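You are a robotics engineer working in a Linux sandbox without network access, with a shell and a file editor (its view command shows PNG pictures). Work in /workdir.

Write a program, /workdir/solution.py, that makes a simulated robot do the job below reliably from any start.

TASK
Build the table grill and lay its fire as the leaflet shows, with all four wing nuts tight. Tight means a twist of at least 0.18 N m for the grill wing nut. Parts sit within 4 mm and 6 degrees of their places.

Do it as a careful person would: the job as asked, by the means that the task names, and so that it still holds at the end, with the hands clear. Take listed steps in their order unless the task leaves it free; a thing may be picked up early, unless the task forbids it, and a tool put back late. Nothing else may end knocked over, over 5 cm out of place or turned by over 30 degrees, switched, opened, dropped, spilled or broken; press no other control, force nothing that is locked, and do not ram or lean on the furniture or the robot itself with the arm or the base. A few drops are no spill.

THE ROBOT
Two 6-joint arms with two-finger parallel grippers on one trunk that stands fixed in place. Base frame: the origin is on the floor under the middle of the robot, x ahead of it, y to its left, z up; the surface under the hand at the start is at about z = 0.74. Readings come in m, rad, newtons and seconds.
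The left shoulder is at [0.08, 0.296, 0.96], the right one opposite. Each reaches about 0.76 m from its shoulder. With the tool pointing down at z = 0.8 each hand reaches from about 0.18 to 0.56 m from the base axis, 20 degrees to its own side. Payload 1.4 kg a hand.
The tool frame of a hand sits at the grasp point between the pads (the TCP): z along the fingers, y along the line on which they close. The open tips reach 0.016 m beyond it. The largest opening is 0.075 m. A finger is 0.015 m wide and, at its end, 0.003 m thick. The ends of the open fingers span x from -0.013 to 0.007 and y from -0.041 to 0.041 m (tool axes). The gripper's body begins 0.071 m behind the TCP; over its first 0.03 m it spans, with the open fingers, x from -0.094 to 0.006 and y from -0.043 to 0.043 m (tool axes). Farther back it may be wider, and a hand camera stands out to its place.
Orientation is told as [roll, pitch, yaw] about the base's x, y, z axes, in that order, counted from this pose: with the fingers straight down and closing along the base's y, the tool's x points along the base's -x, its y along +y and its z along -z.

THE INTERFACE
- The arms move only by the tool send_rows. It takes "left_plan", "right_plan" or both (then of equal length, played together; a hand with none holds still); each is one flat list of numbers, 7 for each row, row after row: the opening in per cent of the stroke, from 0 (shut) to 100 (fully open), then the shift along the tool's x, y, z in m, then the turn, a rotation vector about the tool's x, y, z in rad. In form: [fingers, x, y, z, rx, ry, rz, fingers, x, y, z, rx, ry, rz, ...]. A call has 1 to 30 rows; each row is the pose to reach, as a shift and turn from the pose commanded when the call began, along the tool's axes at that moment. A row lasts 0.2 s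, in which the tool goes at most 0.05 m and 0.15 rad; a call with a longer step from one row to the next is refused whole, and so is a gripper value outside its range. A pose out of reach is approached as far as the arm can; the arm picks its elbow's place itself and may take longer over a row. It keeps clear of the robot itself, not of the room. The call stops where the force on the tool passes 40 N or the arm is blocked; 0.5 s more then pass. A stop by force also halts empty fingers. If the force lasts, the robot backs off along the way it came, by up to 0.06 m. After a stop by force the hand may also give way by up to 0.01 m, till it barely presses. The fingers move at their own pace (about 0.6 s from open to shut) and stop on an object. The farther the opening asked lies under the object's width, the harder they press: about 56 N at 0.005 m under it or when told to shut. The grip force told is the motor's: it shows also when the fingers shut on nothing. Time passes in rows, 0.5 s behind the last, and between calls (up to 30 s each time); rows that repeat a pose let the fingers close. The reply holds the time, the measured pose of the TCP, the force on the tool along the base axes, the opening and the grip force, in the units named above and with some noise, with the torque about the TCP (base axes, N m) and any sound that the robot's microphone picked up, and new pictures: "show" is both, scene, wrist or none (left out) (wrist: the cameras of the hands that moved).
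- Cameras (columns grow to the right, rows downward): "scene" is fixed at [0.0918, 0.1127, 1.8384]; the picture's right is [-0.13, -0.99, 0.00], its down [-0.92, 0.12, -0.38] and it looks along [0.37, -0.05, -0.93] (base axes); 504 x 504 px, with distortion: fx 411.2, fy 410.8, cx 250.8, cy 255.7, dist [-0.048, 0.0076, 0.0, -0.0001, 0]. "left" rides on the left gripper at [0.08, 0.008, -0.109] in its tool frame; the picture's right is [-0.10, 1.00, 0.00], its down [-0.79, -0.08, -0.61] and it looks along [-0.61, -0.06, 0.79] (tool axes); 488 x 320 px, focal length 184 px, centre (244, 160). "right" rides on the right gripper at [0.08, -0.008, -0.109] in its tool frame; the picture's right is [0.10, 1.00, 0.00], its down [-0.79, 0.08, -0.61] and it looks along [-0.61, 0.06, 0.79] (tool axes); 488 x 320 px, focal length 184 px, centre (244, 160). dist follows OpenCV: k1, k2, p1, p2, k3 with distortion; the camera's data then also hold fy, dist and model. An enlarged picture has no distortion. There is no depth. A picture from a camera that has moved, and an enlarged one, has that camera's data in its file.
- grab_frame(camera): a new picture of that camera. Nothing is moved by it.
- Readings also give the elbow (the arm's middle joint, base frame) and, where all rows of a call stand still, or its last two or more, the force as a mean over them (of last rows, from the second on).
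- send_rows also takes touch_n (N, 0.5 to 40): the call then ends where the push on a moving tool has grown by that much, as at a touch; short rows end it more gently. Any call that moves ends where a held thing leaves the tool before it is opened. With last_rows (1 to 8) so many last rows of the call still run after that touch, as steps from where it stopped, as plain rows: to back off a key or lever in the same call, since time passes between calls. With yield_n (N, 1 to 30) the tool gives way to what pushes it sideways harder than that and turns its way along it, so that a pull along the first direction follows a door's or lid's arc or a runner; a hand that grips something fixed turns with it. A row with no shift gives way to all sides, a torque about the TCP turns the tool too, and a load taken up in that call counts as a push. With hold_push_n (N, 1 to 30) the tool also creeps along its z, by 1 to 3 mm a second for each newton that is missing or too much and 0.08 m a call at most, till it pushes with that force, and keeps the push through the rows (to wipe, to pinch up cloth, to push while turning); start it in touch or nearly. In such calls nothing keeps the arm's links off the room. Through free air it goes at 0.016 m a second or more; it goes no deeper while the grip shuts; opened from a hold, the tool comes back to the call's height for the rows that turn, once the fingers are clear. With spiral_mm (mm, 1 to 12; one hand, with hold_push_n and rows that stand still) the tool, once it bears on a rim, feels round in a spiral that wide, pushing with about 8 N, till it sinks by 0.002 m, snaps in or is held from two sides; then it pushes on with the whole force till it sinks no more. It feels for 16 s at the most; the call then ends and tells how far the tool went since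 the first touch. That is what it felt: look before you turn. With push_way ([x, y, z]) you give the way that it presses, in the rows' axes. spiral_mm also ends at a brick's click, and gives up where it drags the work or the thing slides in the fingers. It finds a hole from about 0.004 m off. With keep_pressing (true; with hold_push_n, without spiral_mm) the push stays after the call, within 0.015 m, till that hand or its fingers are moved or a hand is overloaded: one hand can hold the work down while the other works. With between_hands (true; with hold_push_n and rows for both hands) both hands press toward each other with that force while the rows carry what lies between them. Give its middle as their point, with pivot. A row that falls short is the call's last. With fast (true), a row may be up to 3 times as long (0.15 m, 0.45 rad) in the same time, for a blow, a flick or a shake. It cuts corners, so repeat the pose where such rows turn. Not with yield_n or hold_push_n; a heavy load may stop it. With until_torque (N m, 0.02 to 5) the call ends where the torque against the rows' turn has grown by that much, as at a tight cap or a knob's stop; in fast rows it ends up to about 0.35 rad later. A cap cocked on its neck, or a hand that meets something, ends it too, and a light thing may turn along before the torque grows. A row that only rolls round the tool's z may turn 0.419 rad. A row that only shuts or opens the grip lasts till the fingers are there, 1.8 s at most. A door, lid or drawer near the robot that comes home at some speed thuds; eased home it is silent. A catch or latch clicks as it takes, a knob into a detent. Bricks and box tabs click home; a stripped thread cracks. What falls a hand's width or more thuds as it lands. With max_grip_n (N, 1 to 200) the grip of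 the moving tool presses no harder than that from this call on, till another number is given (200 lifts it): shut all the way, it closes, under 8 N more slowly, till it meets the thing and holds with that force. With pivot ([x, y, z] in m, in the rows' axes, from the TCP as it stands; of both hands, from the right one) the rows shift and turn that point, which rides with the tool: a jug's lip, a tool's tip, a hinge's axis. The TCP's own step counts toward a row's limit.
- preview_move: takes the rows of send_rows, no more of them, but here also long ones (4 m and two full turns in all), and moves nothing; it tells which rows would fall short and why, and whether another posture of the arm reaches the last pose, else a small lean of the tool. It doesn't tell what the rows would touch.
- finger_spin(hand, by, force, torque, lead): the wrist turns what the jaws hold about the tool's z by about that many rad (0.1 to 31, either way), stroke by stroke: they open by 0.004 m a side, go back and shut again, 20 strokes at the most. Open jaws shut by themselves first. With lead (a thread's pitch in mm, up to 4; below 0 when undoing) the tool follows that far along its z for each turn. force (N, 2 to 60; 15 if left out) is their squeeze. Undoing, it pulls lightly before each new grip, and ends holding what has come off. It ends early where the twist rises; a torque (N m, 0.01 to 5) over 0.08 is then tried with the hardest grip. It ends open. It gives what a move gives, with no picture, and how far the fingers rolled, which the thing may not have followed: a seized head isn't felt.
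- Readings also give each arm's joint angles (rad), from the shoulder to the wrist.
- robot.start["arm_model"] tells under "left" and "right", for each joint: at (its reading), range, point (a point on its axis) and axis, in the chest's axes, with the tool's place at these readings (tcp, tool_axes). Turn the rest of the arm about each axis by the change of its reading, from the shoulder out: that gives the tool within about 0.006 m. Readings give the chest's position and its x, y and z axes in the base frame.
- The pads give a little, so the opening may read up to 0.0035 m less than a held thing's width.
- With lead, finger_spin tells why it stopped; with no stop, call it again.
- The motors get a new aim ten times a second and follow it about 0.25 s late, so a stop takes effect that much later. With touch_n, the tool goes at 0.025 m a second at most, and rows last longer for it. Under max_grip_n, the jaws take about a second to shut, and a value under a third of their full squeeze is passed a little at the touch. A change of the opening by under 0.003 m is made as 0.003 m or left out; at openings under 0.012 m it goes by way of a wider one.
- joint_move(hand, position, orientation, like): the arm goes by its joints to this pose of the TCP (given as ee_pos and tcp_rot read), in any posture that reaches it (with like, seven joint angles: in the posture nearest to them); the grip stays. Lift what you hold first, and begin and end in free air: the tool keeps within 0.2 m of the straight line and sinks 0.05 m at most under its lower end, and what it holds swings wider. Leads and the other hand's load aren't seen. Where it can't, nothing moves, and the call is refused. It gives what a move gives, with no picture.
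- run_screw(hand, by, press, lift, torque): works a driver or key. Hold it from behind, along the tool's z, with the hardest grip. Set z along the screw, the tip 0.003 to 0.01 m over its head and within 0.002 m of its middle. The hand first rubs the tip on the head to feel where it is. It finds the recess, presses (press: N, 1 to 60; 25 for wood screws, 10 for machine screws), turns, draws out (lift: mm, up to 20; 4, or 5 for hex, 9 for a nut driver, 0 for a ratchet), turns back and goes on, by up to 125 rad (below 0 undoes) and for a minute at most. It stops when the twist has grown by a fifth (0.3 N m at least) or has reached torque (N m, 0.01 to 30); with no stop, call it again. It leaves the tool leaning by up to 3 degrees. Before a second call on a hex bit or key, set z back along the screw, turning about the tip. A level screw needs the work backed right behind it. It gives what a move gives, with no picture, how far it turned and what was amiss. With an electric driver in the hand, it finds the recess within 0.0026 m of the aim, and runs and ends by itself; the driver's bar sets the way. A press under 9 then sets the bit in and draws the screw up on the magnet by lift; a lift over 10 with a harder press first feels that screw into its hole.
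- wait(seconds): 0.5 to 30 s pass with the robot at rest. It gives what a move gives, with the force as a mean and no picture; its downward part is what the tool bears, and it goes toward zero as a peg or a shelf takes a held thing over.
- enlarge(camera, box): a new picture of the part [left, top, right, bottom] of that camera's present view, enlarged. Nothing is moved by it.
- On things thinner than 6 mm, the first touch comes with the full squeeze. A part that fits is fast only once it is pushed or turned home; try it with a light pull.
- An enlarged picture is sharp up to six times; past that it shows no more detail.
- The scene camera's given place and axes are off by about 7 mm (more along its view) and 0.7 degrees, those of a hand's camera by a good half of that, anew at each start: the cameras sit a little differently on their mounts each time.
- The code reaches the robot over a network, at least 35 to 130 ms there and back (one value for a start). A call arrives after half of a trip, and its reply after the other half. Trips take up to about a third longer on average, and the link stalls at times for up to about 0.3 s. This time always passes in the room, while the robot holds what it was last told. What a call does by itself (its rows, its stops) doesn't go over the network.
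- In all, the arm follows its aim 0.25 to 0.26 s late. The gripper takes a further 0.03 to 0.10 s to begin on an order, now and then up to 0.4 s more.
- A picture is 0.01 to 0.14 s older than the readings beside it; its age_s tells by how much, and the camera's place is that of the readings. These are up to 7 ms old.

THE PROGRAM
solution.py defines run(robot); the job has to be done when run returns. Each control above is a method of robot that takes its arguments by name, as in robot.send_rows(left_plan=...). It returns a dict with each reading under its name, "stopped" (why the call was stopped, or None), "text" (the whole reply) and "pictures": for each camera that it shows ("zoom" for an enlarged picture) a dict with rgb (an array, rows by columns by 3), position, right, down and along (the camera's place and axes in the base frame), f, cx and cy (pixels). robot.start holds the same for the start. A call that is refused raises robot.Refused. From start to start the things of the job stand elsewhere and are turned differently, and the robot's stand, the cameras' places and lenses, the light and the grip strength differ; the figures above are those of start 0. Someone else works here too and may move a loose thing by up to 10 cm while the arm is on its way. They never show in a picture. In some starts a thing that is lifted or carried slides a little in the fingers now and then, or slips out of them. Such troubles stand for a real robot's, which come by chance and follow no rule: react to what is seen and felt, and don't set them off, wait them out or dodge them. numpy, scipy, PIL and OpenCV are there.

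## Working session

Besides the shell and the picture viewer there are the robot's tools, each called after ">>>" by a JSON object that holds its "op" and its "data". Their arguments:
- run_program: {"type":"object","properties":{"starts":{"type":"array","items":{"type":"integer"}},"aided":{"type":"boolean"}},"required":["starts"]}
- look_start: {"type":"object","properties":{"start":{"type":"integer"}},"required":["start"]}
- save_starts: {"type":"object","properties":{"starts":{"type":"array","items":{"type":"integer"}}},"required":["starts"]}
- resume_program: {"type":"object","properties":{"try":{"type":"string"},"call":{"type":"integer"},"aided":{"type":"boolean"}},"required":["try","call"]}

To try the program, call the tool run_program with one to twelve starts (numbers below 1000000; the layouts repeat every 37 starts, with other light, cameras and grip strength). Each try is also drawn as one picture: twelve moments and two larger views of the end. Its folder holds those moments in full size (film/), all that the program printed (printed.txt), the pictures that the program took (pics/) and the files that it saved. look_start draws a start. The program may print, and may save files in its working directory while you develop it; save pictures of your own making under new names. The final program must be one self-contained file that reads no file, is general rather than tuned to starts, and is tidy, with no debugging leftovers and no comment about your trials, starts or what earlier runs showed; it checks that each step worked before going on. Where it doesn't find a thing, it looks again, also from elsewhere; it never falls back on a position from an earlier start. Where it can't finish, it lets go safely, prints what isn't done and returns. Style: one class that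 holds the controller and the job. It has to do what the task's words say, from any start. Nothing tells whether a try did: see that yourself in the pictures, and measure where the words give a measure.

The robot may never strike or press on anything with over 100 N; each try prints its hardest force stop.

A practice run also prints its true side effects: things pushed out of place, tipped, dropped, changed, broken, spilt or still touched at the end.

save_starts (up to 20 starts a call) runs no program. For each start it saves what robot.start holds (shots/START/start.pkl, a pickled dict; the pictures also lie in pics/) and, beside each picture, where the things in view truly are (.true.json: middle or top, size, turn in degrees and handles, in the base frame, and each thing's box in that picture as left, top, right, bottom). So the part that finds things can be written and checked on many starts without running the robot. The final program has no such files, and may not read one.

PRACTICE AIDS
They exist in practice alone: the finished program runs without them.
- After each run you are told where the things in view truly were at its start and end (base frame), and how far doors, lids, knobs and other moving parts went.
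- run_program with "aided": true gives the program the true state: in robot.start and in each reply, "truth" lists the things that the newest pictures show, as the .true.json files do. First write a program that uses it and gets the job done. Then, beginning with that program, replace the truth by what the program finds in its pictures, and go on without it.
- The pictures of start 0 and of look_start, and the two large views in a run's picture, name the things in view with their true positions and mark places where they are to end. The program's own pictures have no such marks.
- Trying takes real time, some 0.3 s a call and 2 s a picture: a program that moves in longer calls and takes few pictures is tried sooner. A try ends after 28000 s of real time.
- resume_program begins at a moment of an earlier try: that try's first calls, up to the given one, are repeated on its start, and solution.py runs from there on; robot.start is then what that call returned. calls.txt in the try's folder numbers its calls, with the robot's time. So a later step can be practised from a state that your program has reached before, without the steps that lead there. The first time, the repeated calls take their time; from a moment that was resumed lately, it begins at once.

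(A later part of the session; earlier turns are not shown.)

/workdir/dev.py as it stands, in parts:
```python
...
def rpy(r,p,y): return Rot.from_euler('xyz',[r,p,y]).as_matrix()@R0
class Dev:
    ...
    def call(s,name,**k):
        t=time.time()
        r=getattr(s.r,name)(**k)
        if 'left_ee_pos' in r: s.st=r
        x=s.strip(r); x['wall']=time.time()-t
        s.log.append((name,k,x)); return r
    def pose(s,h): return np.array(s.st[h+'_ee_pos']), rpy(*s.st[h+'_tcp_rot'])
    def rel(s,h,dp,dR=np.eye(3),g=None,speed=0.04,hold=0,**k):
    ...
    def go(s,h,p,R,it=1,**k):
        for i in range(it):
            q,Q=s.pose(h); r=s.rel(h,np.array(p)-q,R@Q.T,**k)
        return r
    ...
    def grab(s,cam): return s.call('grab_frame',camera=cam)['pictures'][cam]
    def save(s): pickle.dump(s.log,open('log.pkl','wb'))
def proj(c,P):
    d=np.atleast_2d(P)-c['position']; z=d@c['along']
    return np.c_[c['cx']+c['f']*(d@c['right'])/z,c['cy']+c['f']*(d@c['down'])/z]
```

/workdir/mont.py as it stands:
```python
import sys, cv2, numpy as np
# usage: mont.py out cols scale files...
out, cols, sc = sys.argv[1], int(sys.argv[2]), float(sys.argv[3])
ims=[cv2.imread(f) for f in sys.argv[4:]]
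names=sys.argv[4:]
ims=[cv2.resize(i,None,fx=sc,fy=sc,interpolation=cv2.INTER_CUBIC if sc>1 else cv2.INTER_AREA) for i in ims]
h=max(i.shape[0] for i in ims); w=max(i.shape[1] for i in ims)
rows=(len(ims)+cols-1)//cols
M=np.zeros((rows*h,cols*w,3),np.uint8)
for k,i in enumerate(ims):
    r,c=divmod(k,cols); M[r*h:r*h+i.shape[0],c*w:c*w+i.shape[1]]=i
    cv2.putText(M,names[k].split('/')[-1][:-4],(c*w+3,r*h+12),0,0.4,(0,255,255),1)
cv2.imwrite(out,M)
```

View /workdir/v/a.png

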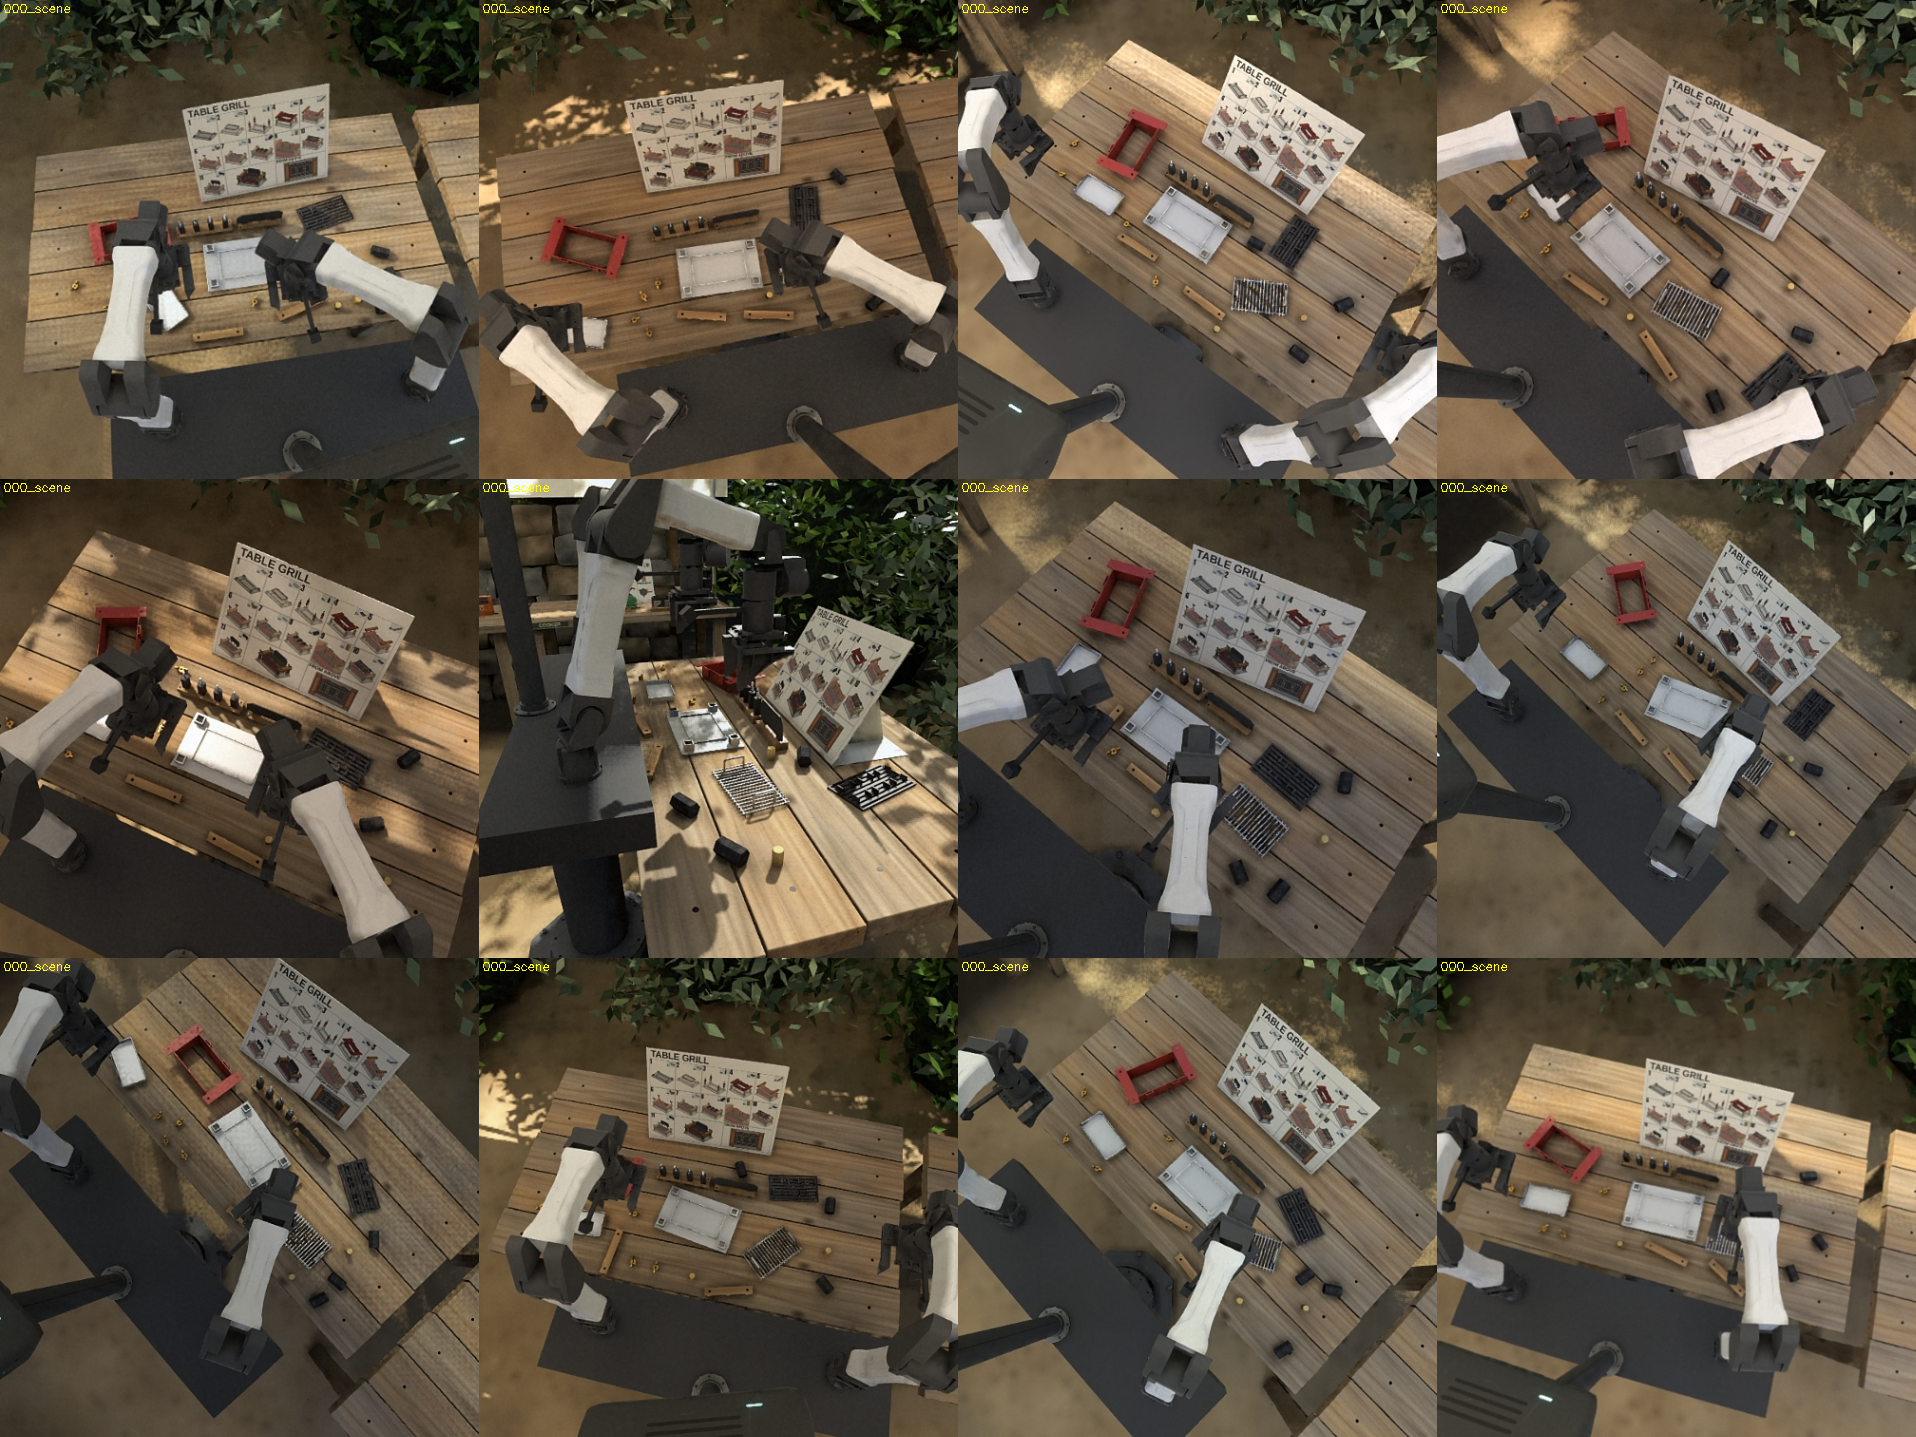

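```bash
cd /workdir; rm v/*.png; python3 mont.py v/a.png 3 1.2 runs/003_start0/pics/0{05,06,07,08,09,10}_*.png;  python3 mont.py v/b.png 2 1.7 runs/003_start0/pics/0{20,25,31,36,45,50,56}_*.png runs/003_start0/pics/060_right.png; python3 - <<'E'
import pickle
L=pickle.load(open('runs/003_start0/log.pkl','rb'))
for n,k,r in L[1:]: print(n[:4],round(r['wall'],2),end='; ')
T={}
for n,k,r in L:
    for t in r.get('truth',[]): T[t['name']]=t
print(T['wind shield'],T['grill wing nut'])
print(L[-1][2].keys(), L[1][2].keys())
E
```

```text
send 2.05; send 3.24; grab 1.04; enla 0.6; enla 0.56; enla 0.55; enla 0.52; enla 0.53; enla 0.54; enla 0.56; enla 0.52; enla 0.6; enla 0.62; send 3.11; send 1.08; send 0.81; grab 0.79; enla 0.44; send 1.91; send 1.29; send 0.8; grab 0.46; enla 0.35; send 1.41; send 0.95; send 0.81; grab 0.48; enla 0.38; send 0.8; send 0.75; send 0.86; grab 0.54; enla 0.41; send 1.58; send 2.31; send 2.52; send 0.91; send 0.9; grab 0.76; enla 0.39; send 0.92; send 1.74; send 1.16; grab 0.49; enla 0.46; send 1.03; send 0.92; send 0.83; grab 0.73; enla 0.42; send 0.95; send 0.82; send 0.91; grab 0.48; Traceback (most recent call last):
  File "<stdin>", line 7, in <module>
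KeyError: 'wind shield'
```

View /workdir/v/a.png

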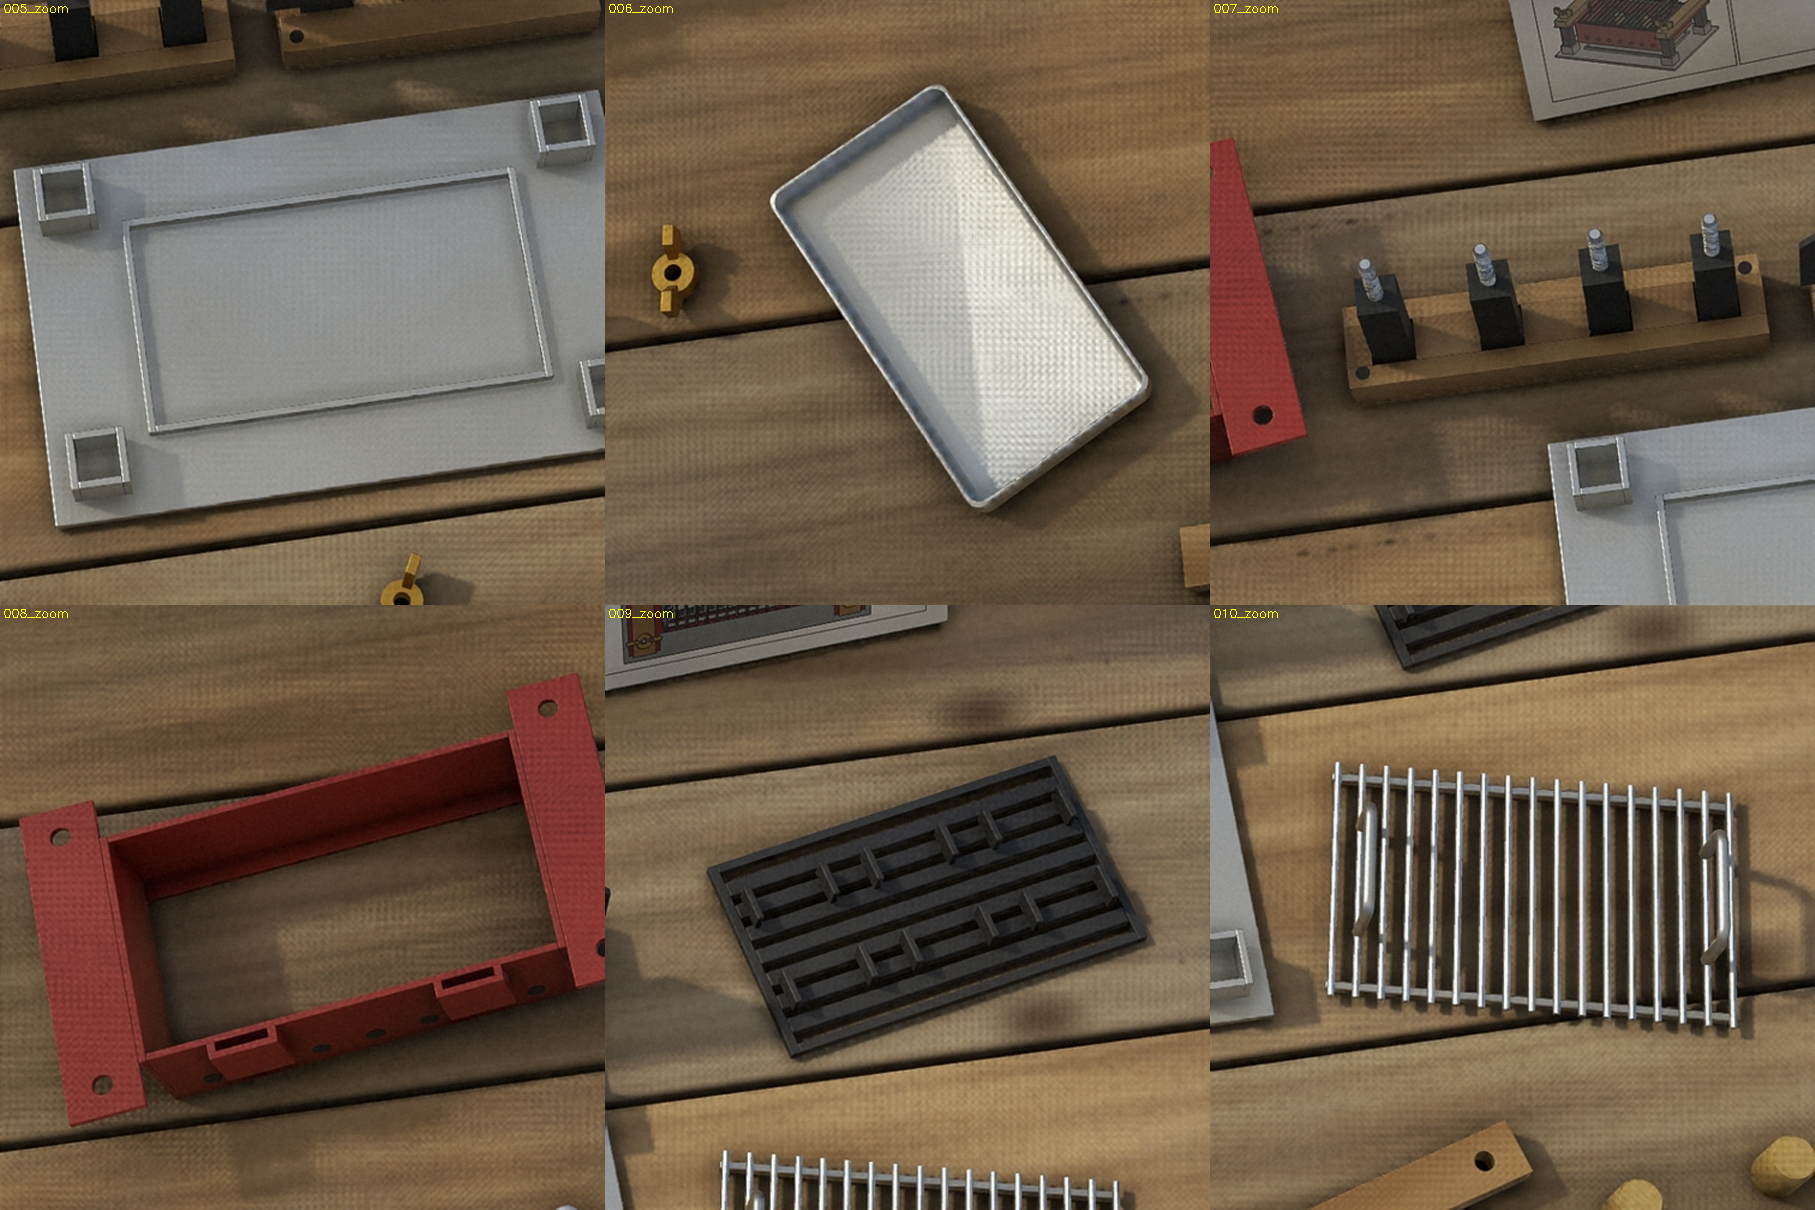

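View /workdir/v/b.png

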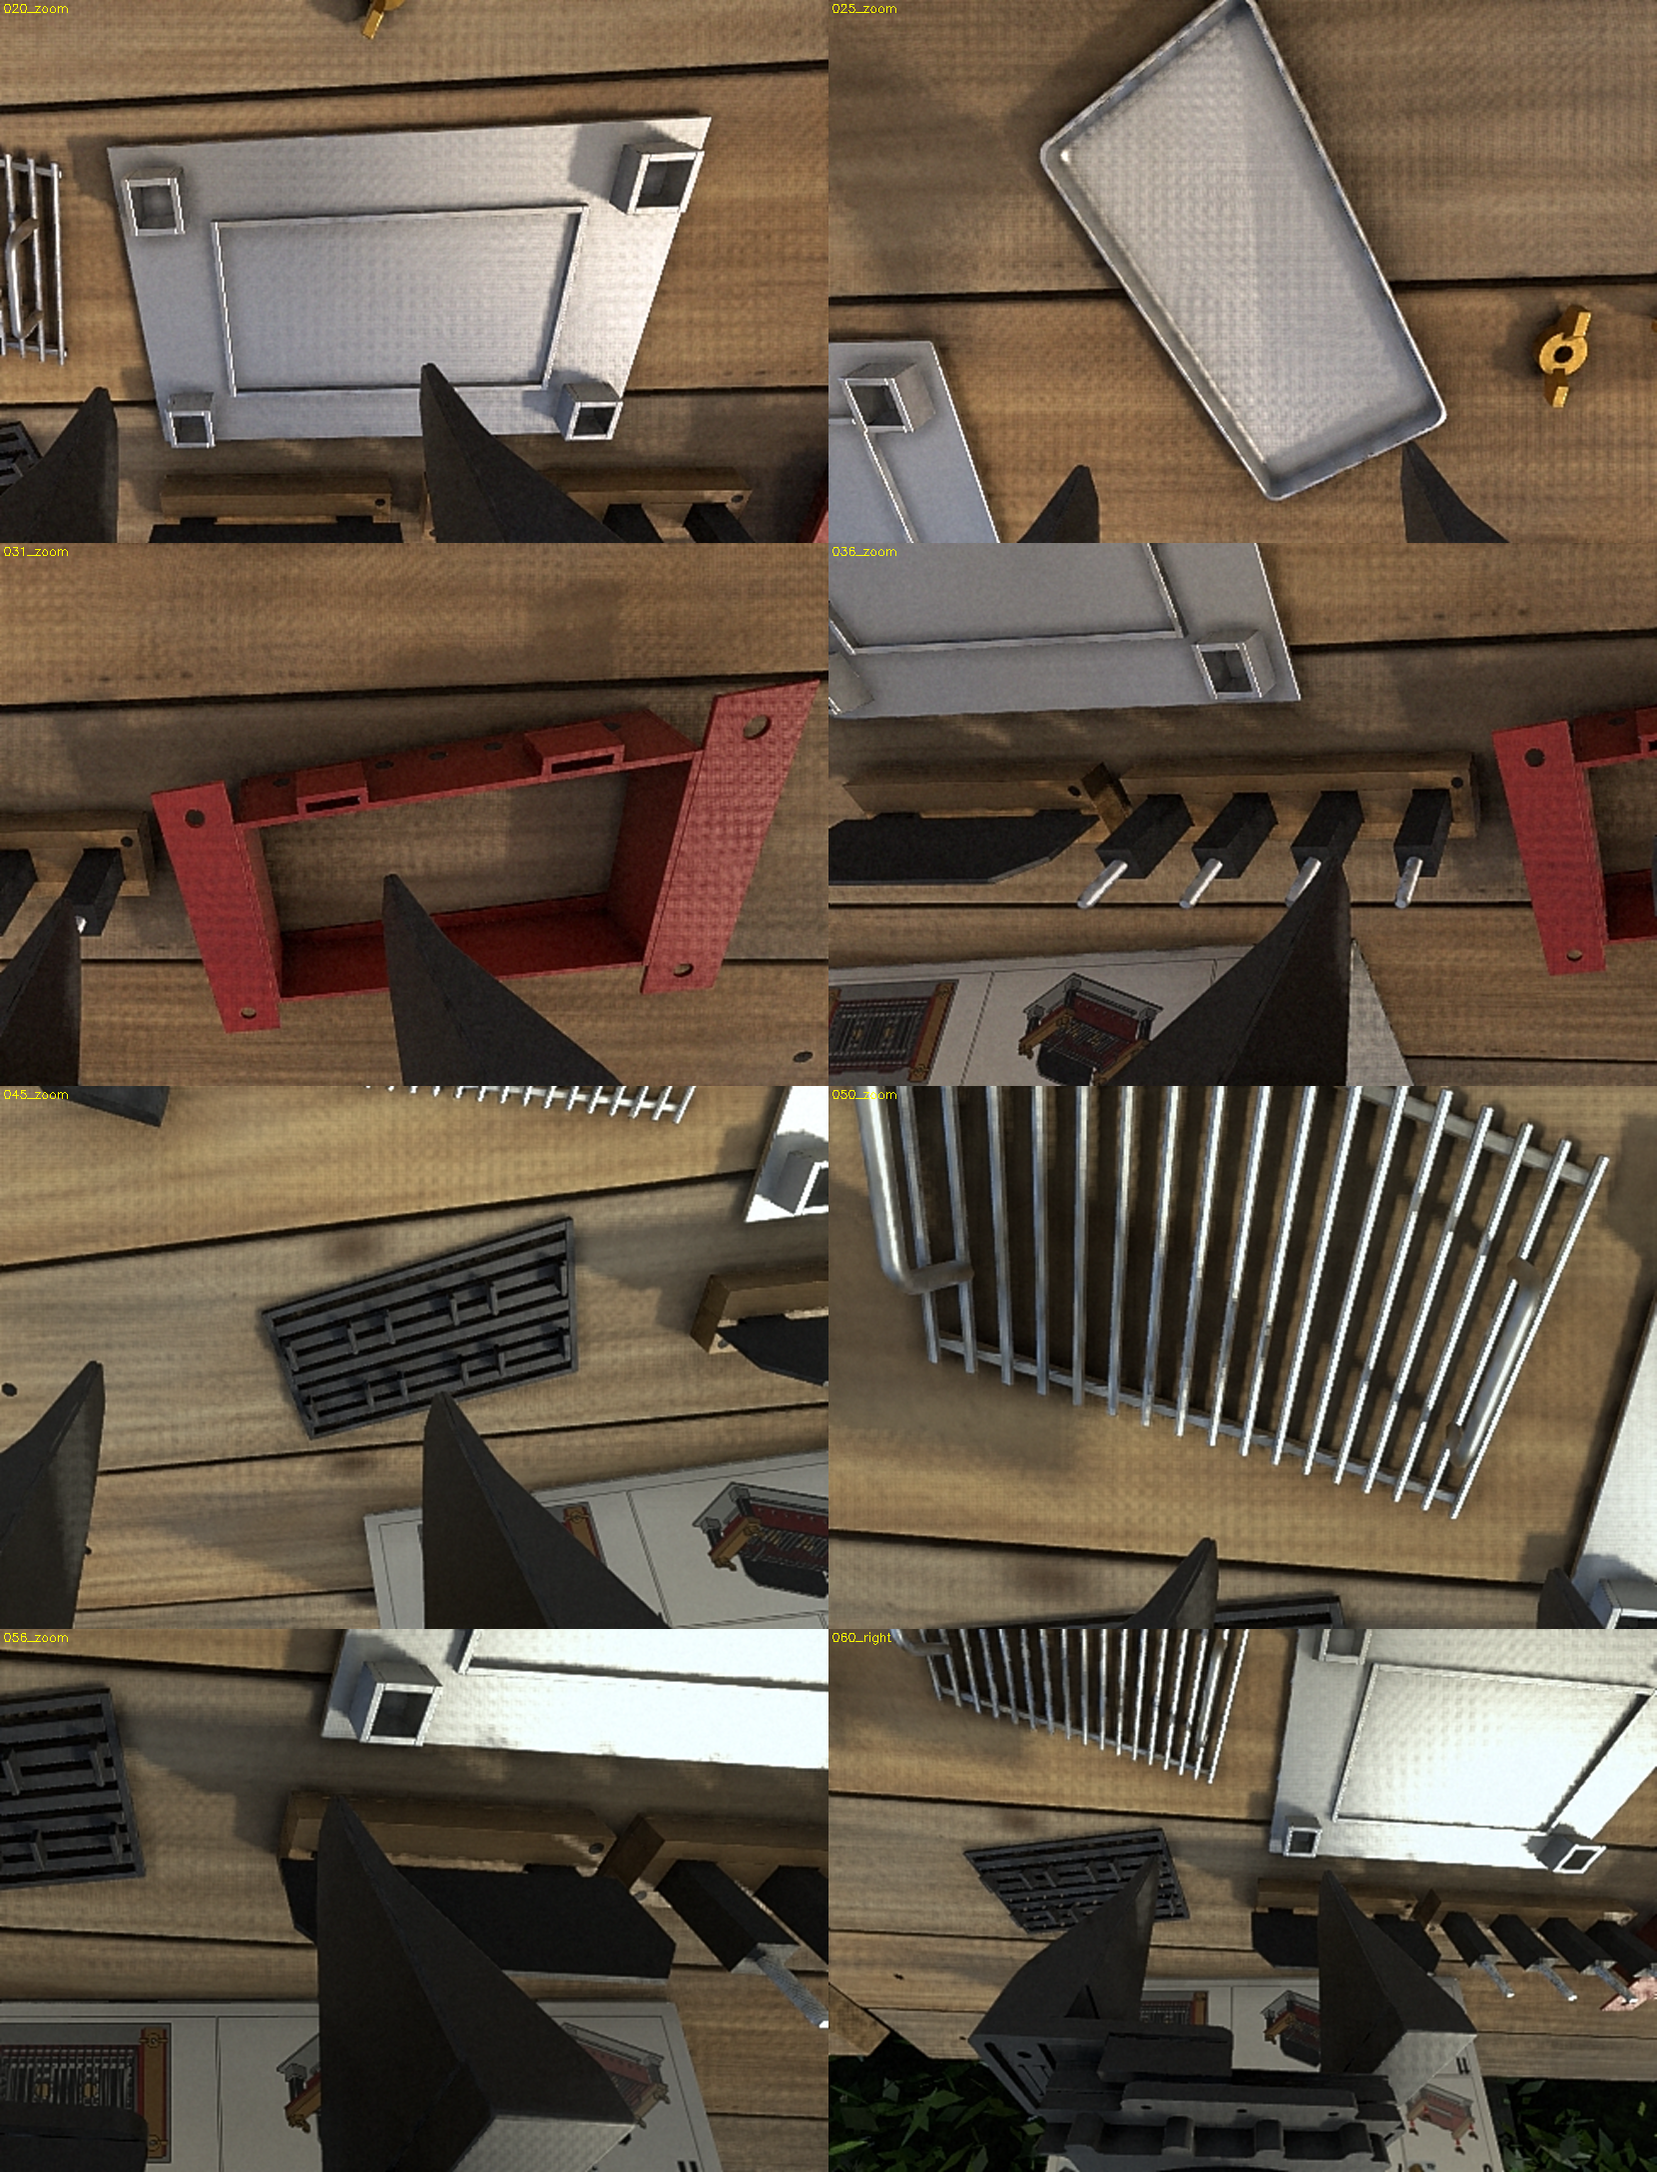

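```bash
cd /workdir; cat >> dev.py <<'E'
def box_at(c,P,half):
    u,v=proj(c,P)[0]; hw,hh=half,half*320/488
    u=np.clip(u,hw,488-hw); v=np.clip(v,hh,320-hh)
    return [u-hw,v-hh,u+hw,v+hh]
E
cat > solution.py <<'E'
import sys; sys.path.insert(0,'/workdir')
from dev import *
def run(robot):
    d=Dev(robot)
    try:
        d.go('left',[0.22,0.55,0.98],rpy(0,0,0.8))
        h='right'
        d.go(h,[0.38,-0.05,0.88],rpy(0,0,0),it=1)
        def pr(t): print(t,np.round((d.pose(h)[0]-d.cmd[h][0])*1000,1),d.st[h+'_ee_pos'],d.st[h+'_tcp_rot'],d.st[h+'_contact_force'],d.st[h+'_joint angles'],d.st['time'])
        for i in range(6):
            d.go(h,[0.38,-0.05,0.88],rpy(0,0,0)); pr('it')
        for ax in range(3):
            for sg in (1,-1):
                for i in range(8):
                    dp=np.zeros(3); dp[ax]=0.002*sg
                    d.rel(h,dp); pr(f'{ax} {sg}')
        for ax in range(3):
            for sg in (1,-1):
                for i in range(6):
                    w=np.zeros(3); w[ax]=0.012*sg
                    d.rel(h,np.zeros(3),Rot.from_rotvec(w).as_matrix()); pr(f'r{ax} {sg}')
        for i in range(3):
            d.call('wait',seconds=1.0); pr('wait')
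        rng=np.random.default_rng(0)
        for h in('right','left'):
            sg=1 if h=='left' else -1
            for i in range(22):
                yaw=rng.uniform(-1.2,1.2)-sg*0.5
                R=rpy(rng.uniform(-.25,.25),rng.uniform(-.3,.3),yaw)
                along=R@np.array([-0.4,0,0.91]); 
                cam=np.array([0.464,0.054,0.75])-along*rng.uniform(0.27,0.33)+rng.uniform(-.03,.03,3)*[1,1,0]
                p=cam-R@np.array([0.08,0,-0.109])
                p[2]=max(p[2],0.89)
                r=d.go(h,p,R)
                if 'out of reach' in r['text']: print(i,'oor'); d.cmd[h]=d.pose(h)
                d.grab(h)
            d.go(h,[0.22,0.55*sg,0.98],rpy(0,0,0.8*sg))
    finally: d.save()
E
```

```text
(no output)
```

>>> {"op": "run_program", "data": {"starts": [0]}}

```text
start 0: the program ran to its end; ended at 136 s after 185 calls; force stops 0; side effects: none; picture: runs/004_start0/film.png
truly, at the start (base frame, m): grill foot plate middle [0.464, 0.054, 0.752], turned 90.0 degrees; ash pan middle [0.373, 0.306, 0.748], turned -151.0 degrees; grill leg middle [0.585, 0.231, 0.789], turned -90.0 degrees; grill leg middle [0.585, 0.187, 0.789], turned -90.0 degrees; grill leg middle [0.585, 0.143, 0.789], turned -90.0 degrees; grill leg middle [0.585, 0.099, 0.789], turned -90.0 degrees; fire bowl middle [0.59, 0.388, 0.762], turned 98.0 degrees; grill handle middle [0.304, -0.079, 0.747], turned 16.0 degrees; grill handle middle [0.262, 0.161, 0.747], turned 0.0 degrees; charcoal grate middle [0.587, -0.216, 0.747], turned -79.0 degrees; charcoal log middle [0.278, -0.306, 0.754], turned -96.0 degrees; charcoal log middle [0.357, -0.362, 0.754], turned 96.0 degrees; charcoal log middle [0.436, -0.35, 0.754], turned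 157.0 degrees; wood-wool firelighter middle [0.292, -0.183, 0.755], turned 140.0 degrees; wood-wool firelighter middle [0.3, -0.243, 0.755], turned -170.0 degrees; cooking rack middle [0.423, -0.176, 0.759], turned -103.0 degrees
truly, at the end (base frame, m): grill foot plate middle [0.464, 0.054, 0.752], turned 90.0 degrees; ash pan middle [0.373, 0.306, 0.748], turned -151.0 degrees; grill leg middle [0.585, 0.231, 0.789], turned -90.0 degrees; grill leg middle [0.585, 0.187, 0.789], turned -90.0 degrees; grill leg middle [0.585, 0.143, 0.789], turned -90.0 degrees; grill leg middle [0.585, 0.099, 0.789], turned -90.0 degrees; fire bowl middle [0.59, 0.388, 0.762], turned 98.0 degrees; grill handle middle [0.304, -0.079, 0.747], turned 16.0 degrees; grill handle middle [0.262, 0.161, 0.747], turned 0.0 degrees; charcoal grate middle [0.587, -0.216, 0.747], turned -79.0 degrees; charcoal log middle [0.278, -0.306, 0.754], turned -96.0 degrees; charcoal log middle [0.357, -0.362, 0.754], turned 96.0 degrees; charcoal log middle [0.436, -0.35, 0.754], turned 157.0 degrees; wood-wool firelighter middle [0.292, -0.183, 0.755], turned 140.0 degrees; wood-wool firelighter middle [0.3, -0.243, 0.755], turned -170.0 degrees; cooking rack middle [0.423, -0.176, 0.759], turned -103.0 degrees
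 0.0, 1.236, 1.192, 1.557, 0.597] 61.7
r1 -1 [-1.4 -1.1 -6. ] [0.3797, -0.0523, 0.8707] [-0.009, 0.023, -0.004] [5.0, 2.4, 0.4] [0.595, 0.738, 0.0, 1.255, 1.173, 1.566, 0.599] 62.4
r2 1 [-1.2 -0.7 -6.1] [0.3799, -0.0519, 0.8706] [-0.009, 0.02, 0.0] [5.1, 2.6, 0.5] [0.597, 0.738, 0.0, 1.255, 1.171, 1.567, 0.597] 63.2
r2 1 [-1.4 -0.9 -6.1] [0.3797, -0.0521, 0.8706] [-0.009, 0.021, 0.009] [5.7, 2.9, 0.1] [0.597, 0.738, 0.0, 1.255, 1.171, 1.567, 0.588] 63.9
r2 1 [-1.2 -0.6 -6.2] [0.3799, -0.0518, 0.8705] [-0.01, 0.016, 0.021] [6.4, 4.0, -0.3] [0.6, 0.737, 0.0, 1.255, 1.169, 1.571, 0.579] 64.7
r2 1 [-1.5 -1.6 -6.5] [0.3796, -0.0528, 0.8702] [-0.01, 0.019, 0.031] [-0.8, -0.8, -1.3] [0.599, 0.738, 0.0, 1.255, 1.171, 1.569, 0.569] 65.4
r2 1 [-1.8 -0.9 -6.1] [0.3793, -0.0521, 0.8706] [-0.009, 0.017, 0.038] [3.0, 1.9, -0.6] [0.602, 0.738, 0.0, 1.255, 1.169, 1.569, 0.562] 66.2
r2 1 [-1.9 -1.6 -6.2] [0.3792, -0.0528, 0.8705] [-0.009, 0.017, 0.054] [1.7, 1.0, -1.5] [0.602, 0.738, 0.0, 1.255, 1.169, 1.569, 0.546] 66.9
r2 -1 [-1.9 -1.6 -6.3] [0.3792, -0.0528, 0.8704] [-0.009, 0.02, 0.052] [1.5, 0.1, -1.0] [0.602, 0.738, 0.0, 1.255, 1.169, 1.569, 0.548] 67.7
r2 -1 [-1.9 -1.6 -6.1] [0.3792, -0.0528, 0.8706] [-0.011, 0.019, 0.047] [0.6, 1.4, -0.5] [0.6, 0.738, 0.0, 1.255, 1.171, 1.569, 0.553] 68.4
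r2 -1 [-1.7 -1.1 -6.2] [0.3794, -0.0523, 0.8705] [-0.009, 0.018, 0.037] [1.8, 1.3, -0.8] [0.6, 0.738, 0.0, 1.255, 1.169, 1.569, 0.564] 69.2
r2 -1 [-1.5 -1.  -6.5] [0.3796, -0.0522, 0.8702] [-0.009, 0.018, 0.026] [3.6, 2.2, 0.1] [0.6, 0.738, 0.0, 1.255, 1.169, 1.569, 0.574] 70.0
r2 -1 [-1.6 -0.5 -6.6] [0.3795, -0.0517, 0.8701] [-0.01, 0.018, 0.015] [2.5, 1.3, -0.8] [0.6, 0.738, 0.0, 1.255, 1.169, 1.569, 0.585] 70.7
r2 -1 [-1.2 -0.2 -6.1] [0.3799, -0.0514, 0.8706] [-0.011, 0.017, 0.006] [4.1, 2.2, -0.7] [0.599, 0.738, 0.0, 1.255, 1.169, 1.569, 0.593] 71.5
wait [-1.2 -0.2 -6.2] [0.3799, -0.0514, 0.8705] [-0.011, 0.017, 0.006] [4.7, 2.8, -0.6] [0.599, 0.738, 0.0, 1.255, 1.169, 1.569, 0.593] 73.0
wait [-1.2 -0.2 -6.2] [0.3799, -0.0514, 0.8705] [-0.011, 0.017, 0.006] [5.1, 2.3, -1.1] [0.599, 0.738, 0.0, 1.255, 1.169, 1.569, 0.593] 74.5
wait [-1.2 -0.2 -6.2] [0.3799, -0.0514, 0.8705] [-0.011, 0.017, 0.006] [4.1, 2.4, 0.2] [0.599, 0.738, 0.0, 1.255, 1.169, 1.569, 0.593] 76.1
1 oor
2 oor
3 oor
4 oor
5 oor
6 oor
7 oor
9 oor
10 oor
11 oor
12 oor
13 oor
14 oor
15 oor
16 oor
17 oor
19 oor
20 oor
21 oor
0 oor
1 oor
3 oor
4 oor
6 oor
9 oor
10 oor
11 oor
13 oor
14 oor
15 oor
17 oor
18 oor
21 oor
```

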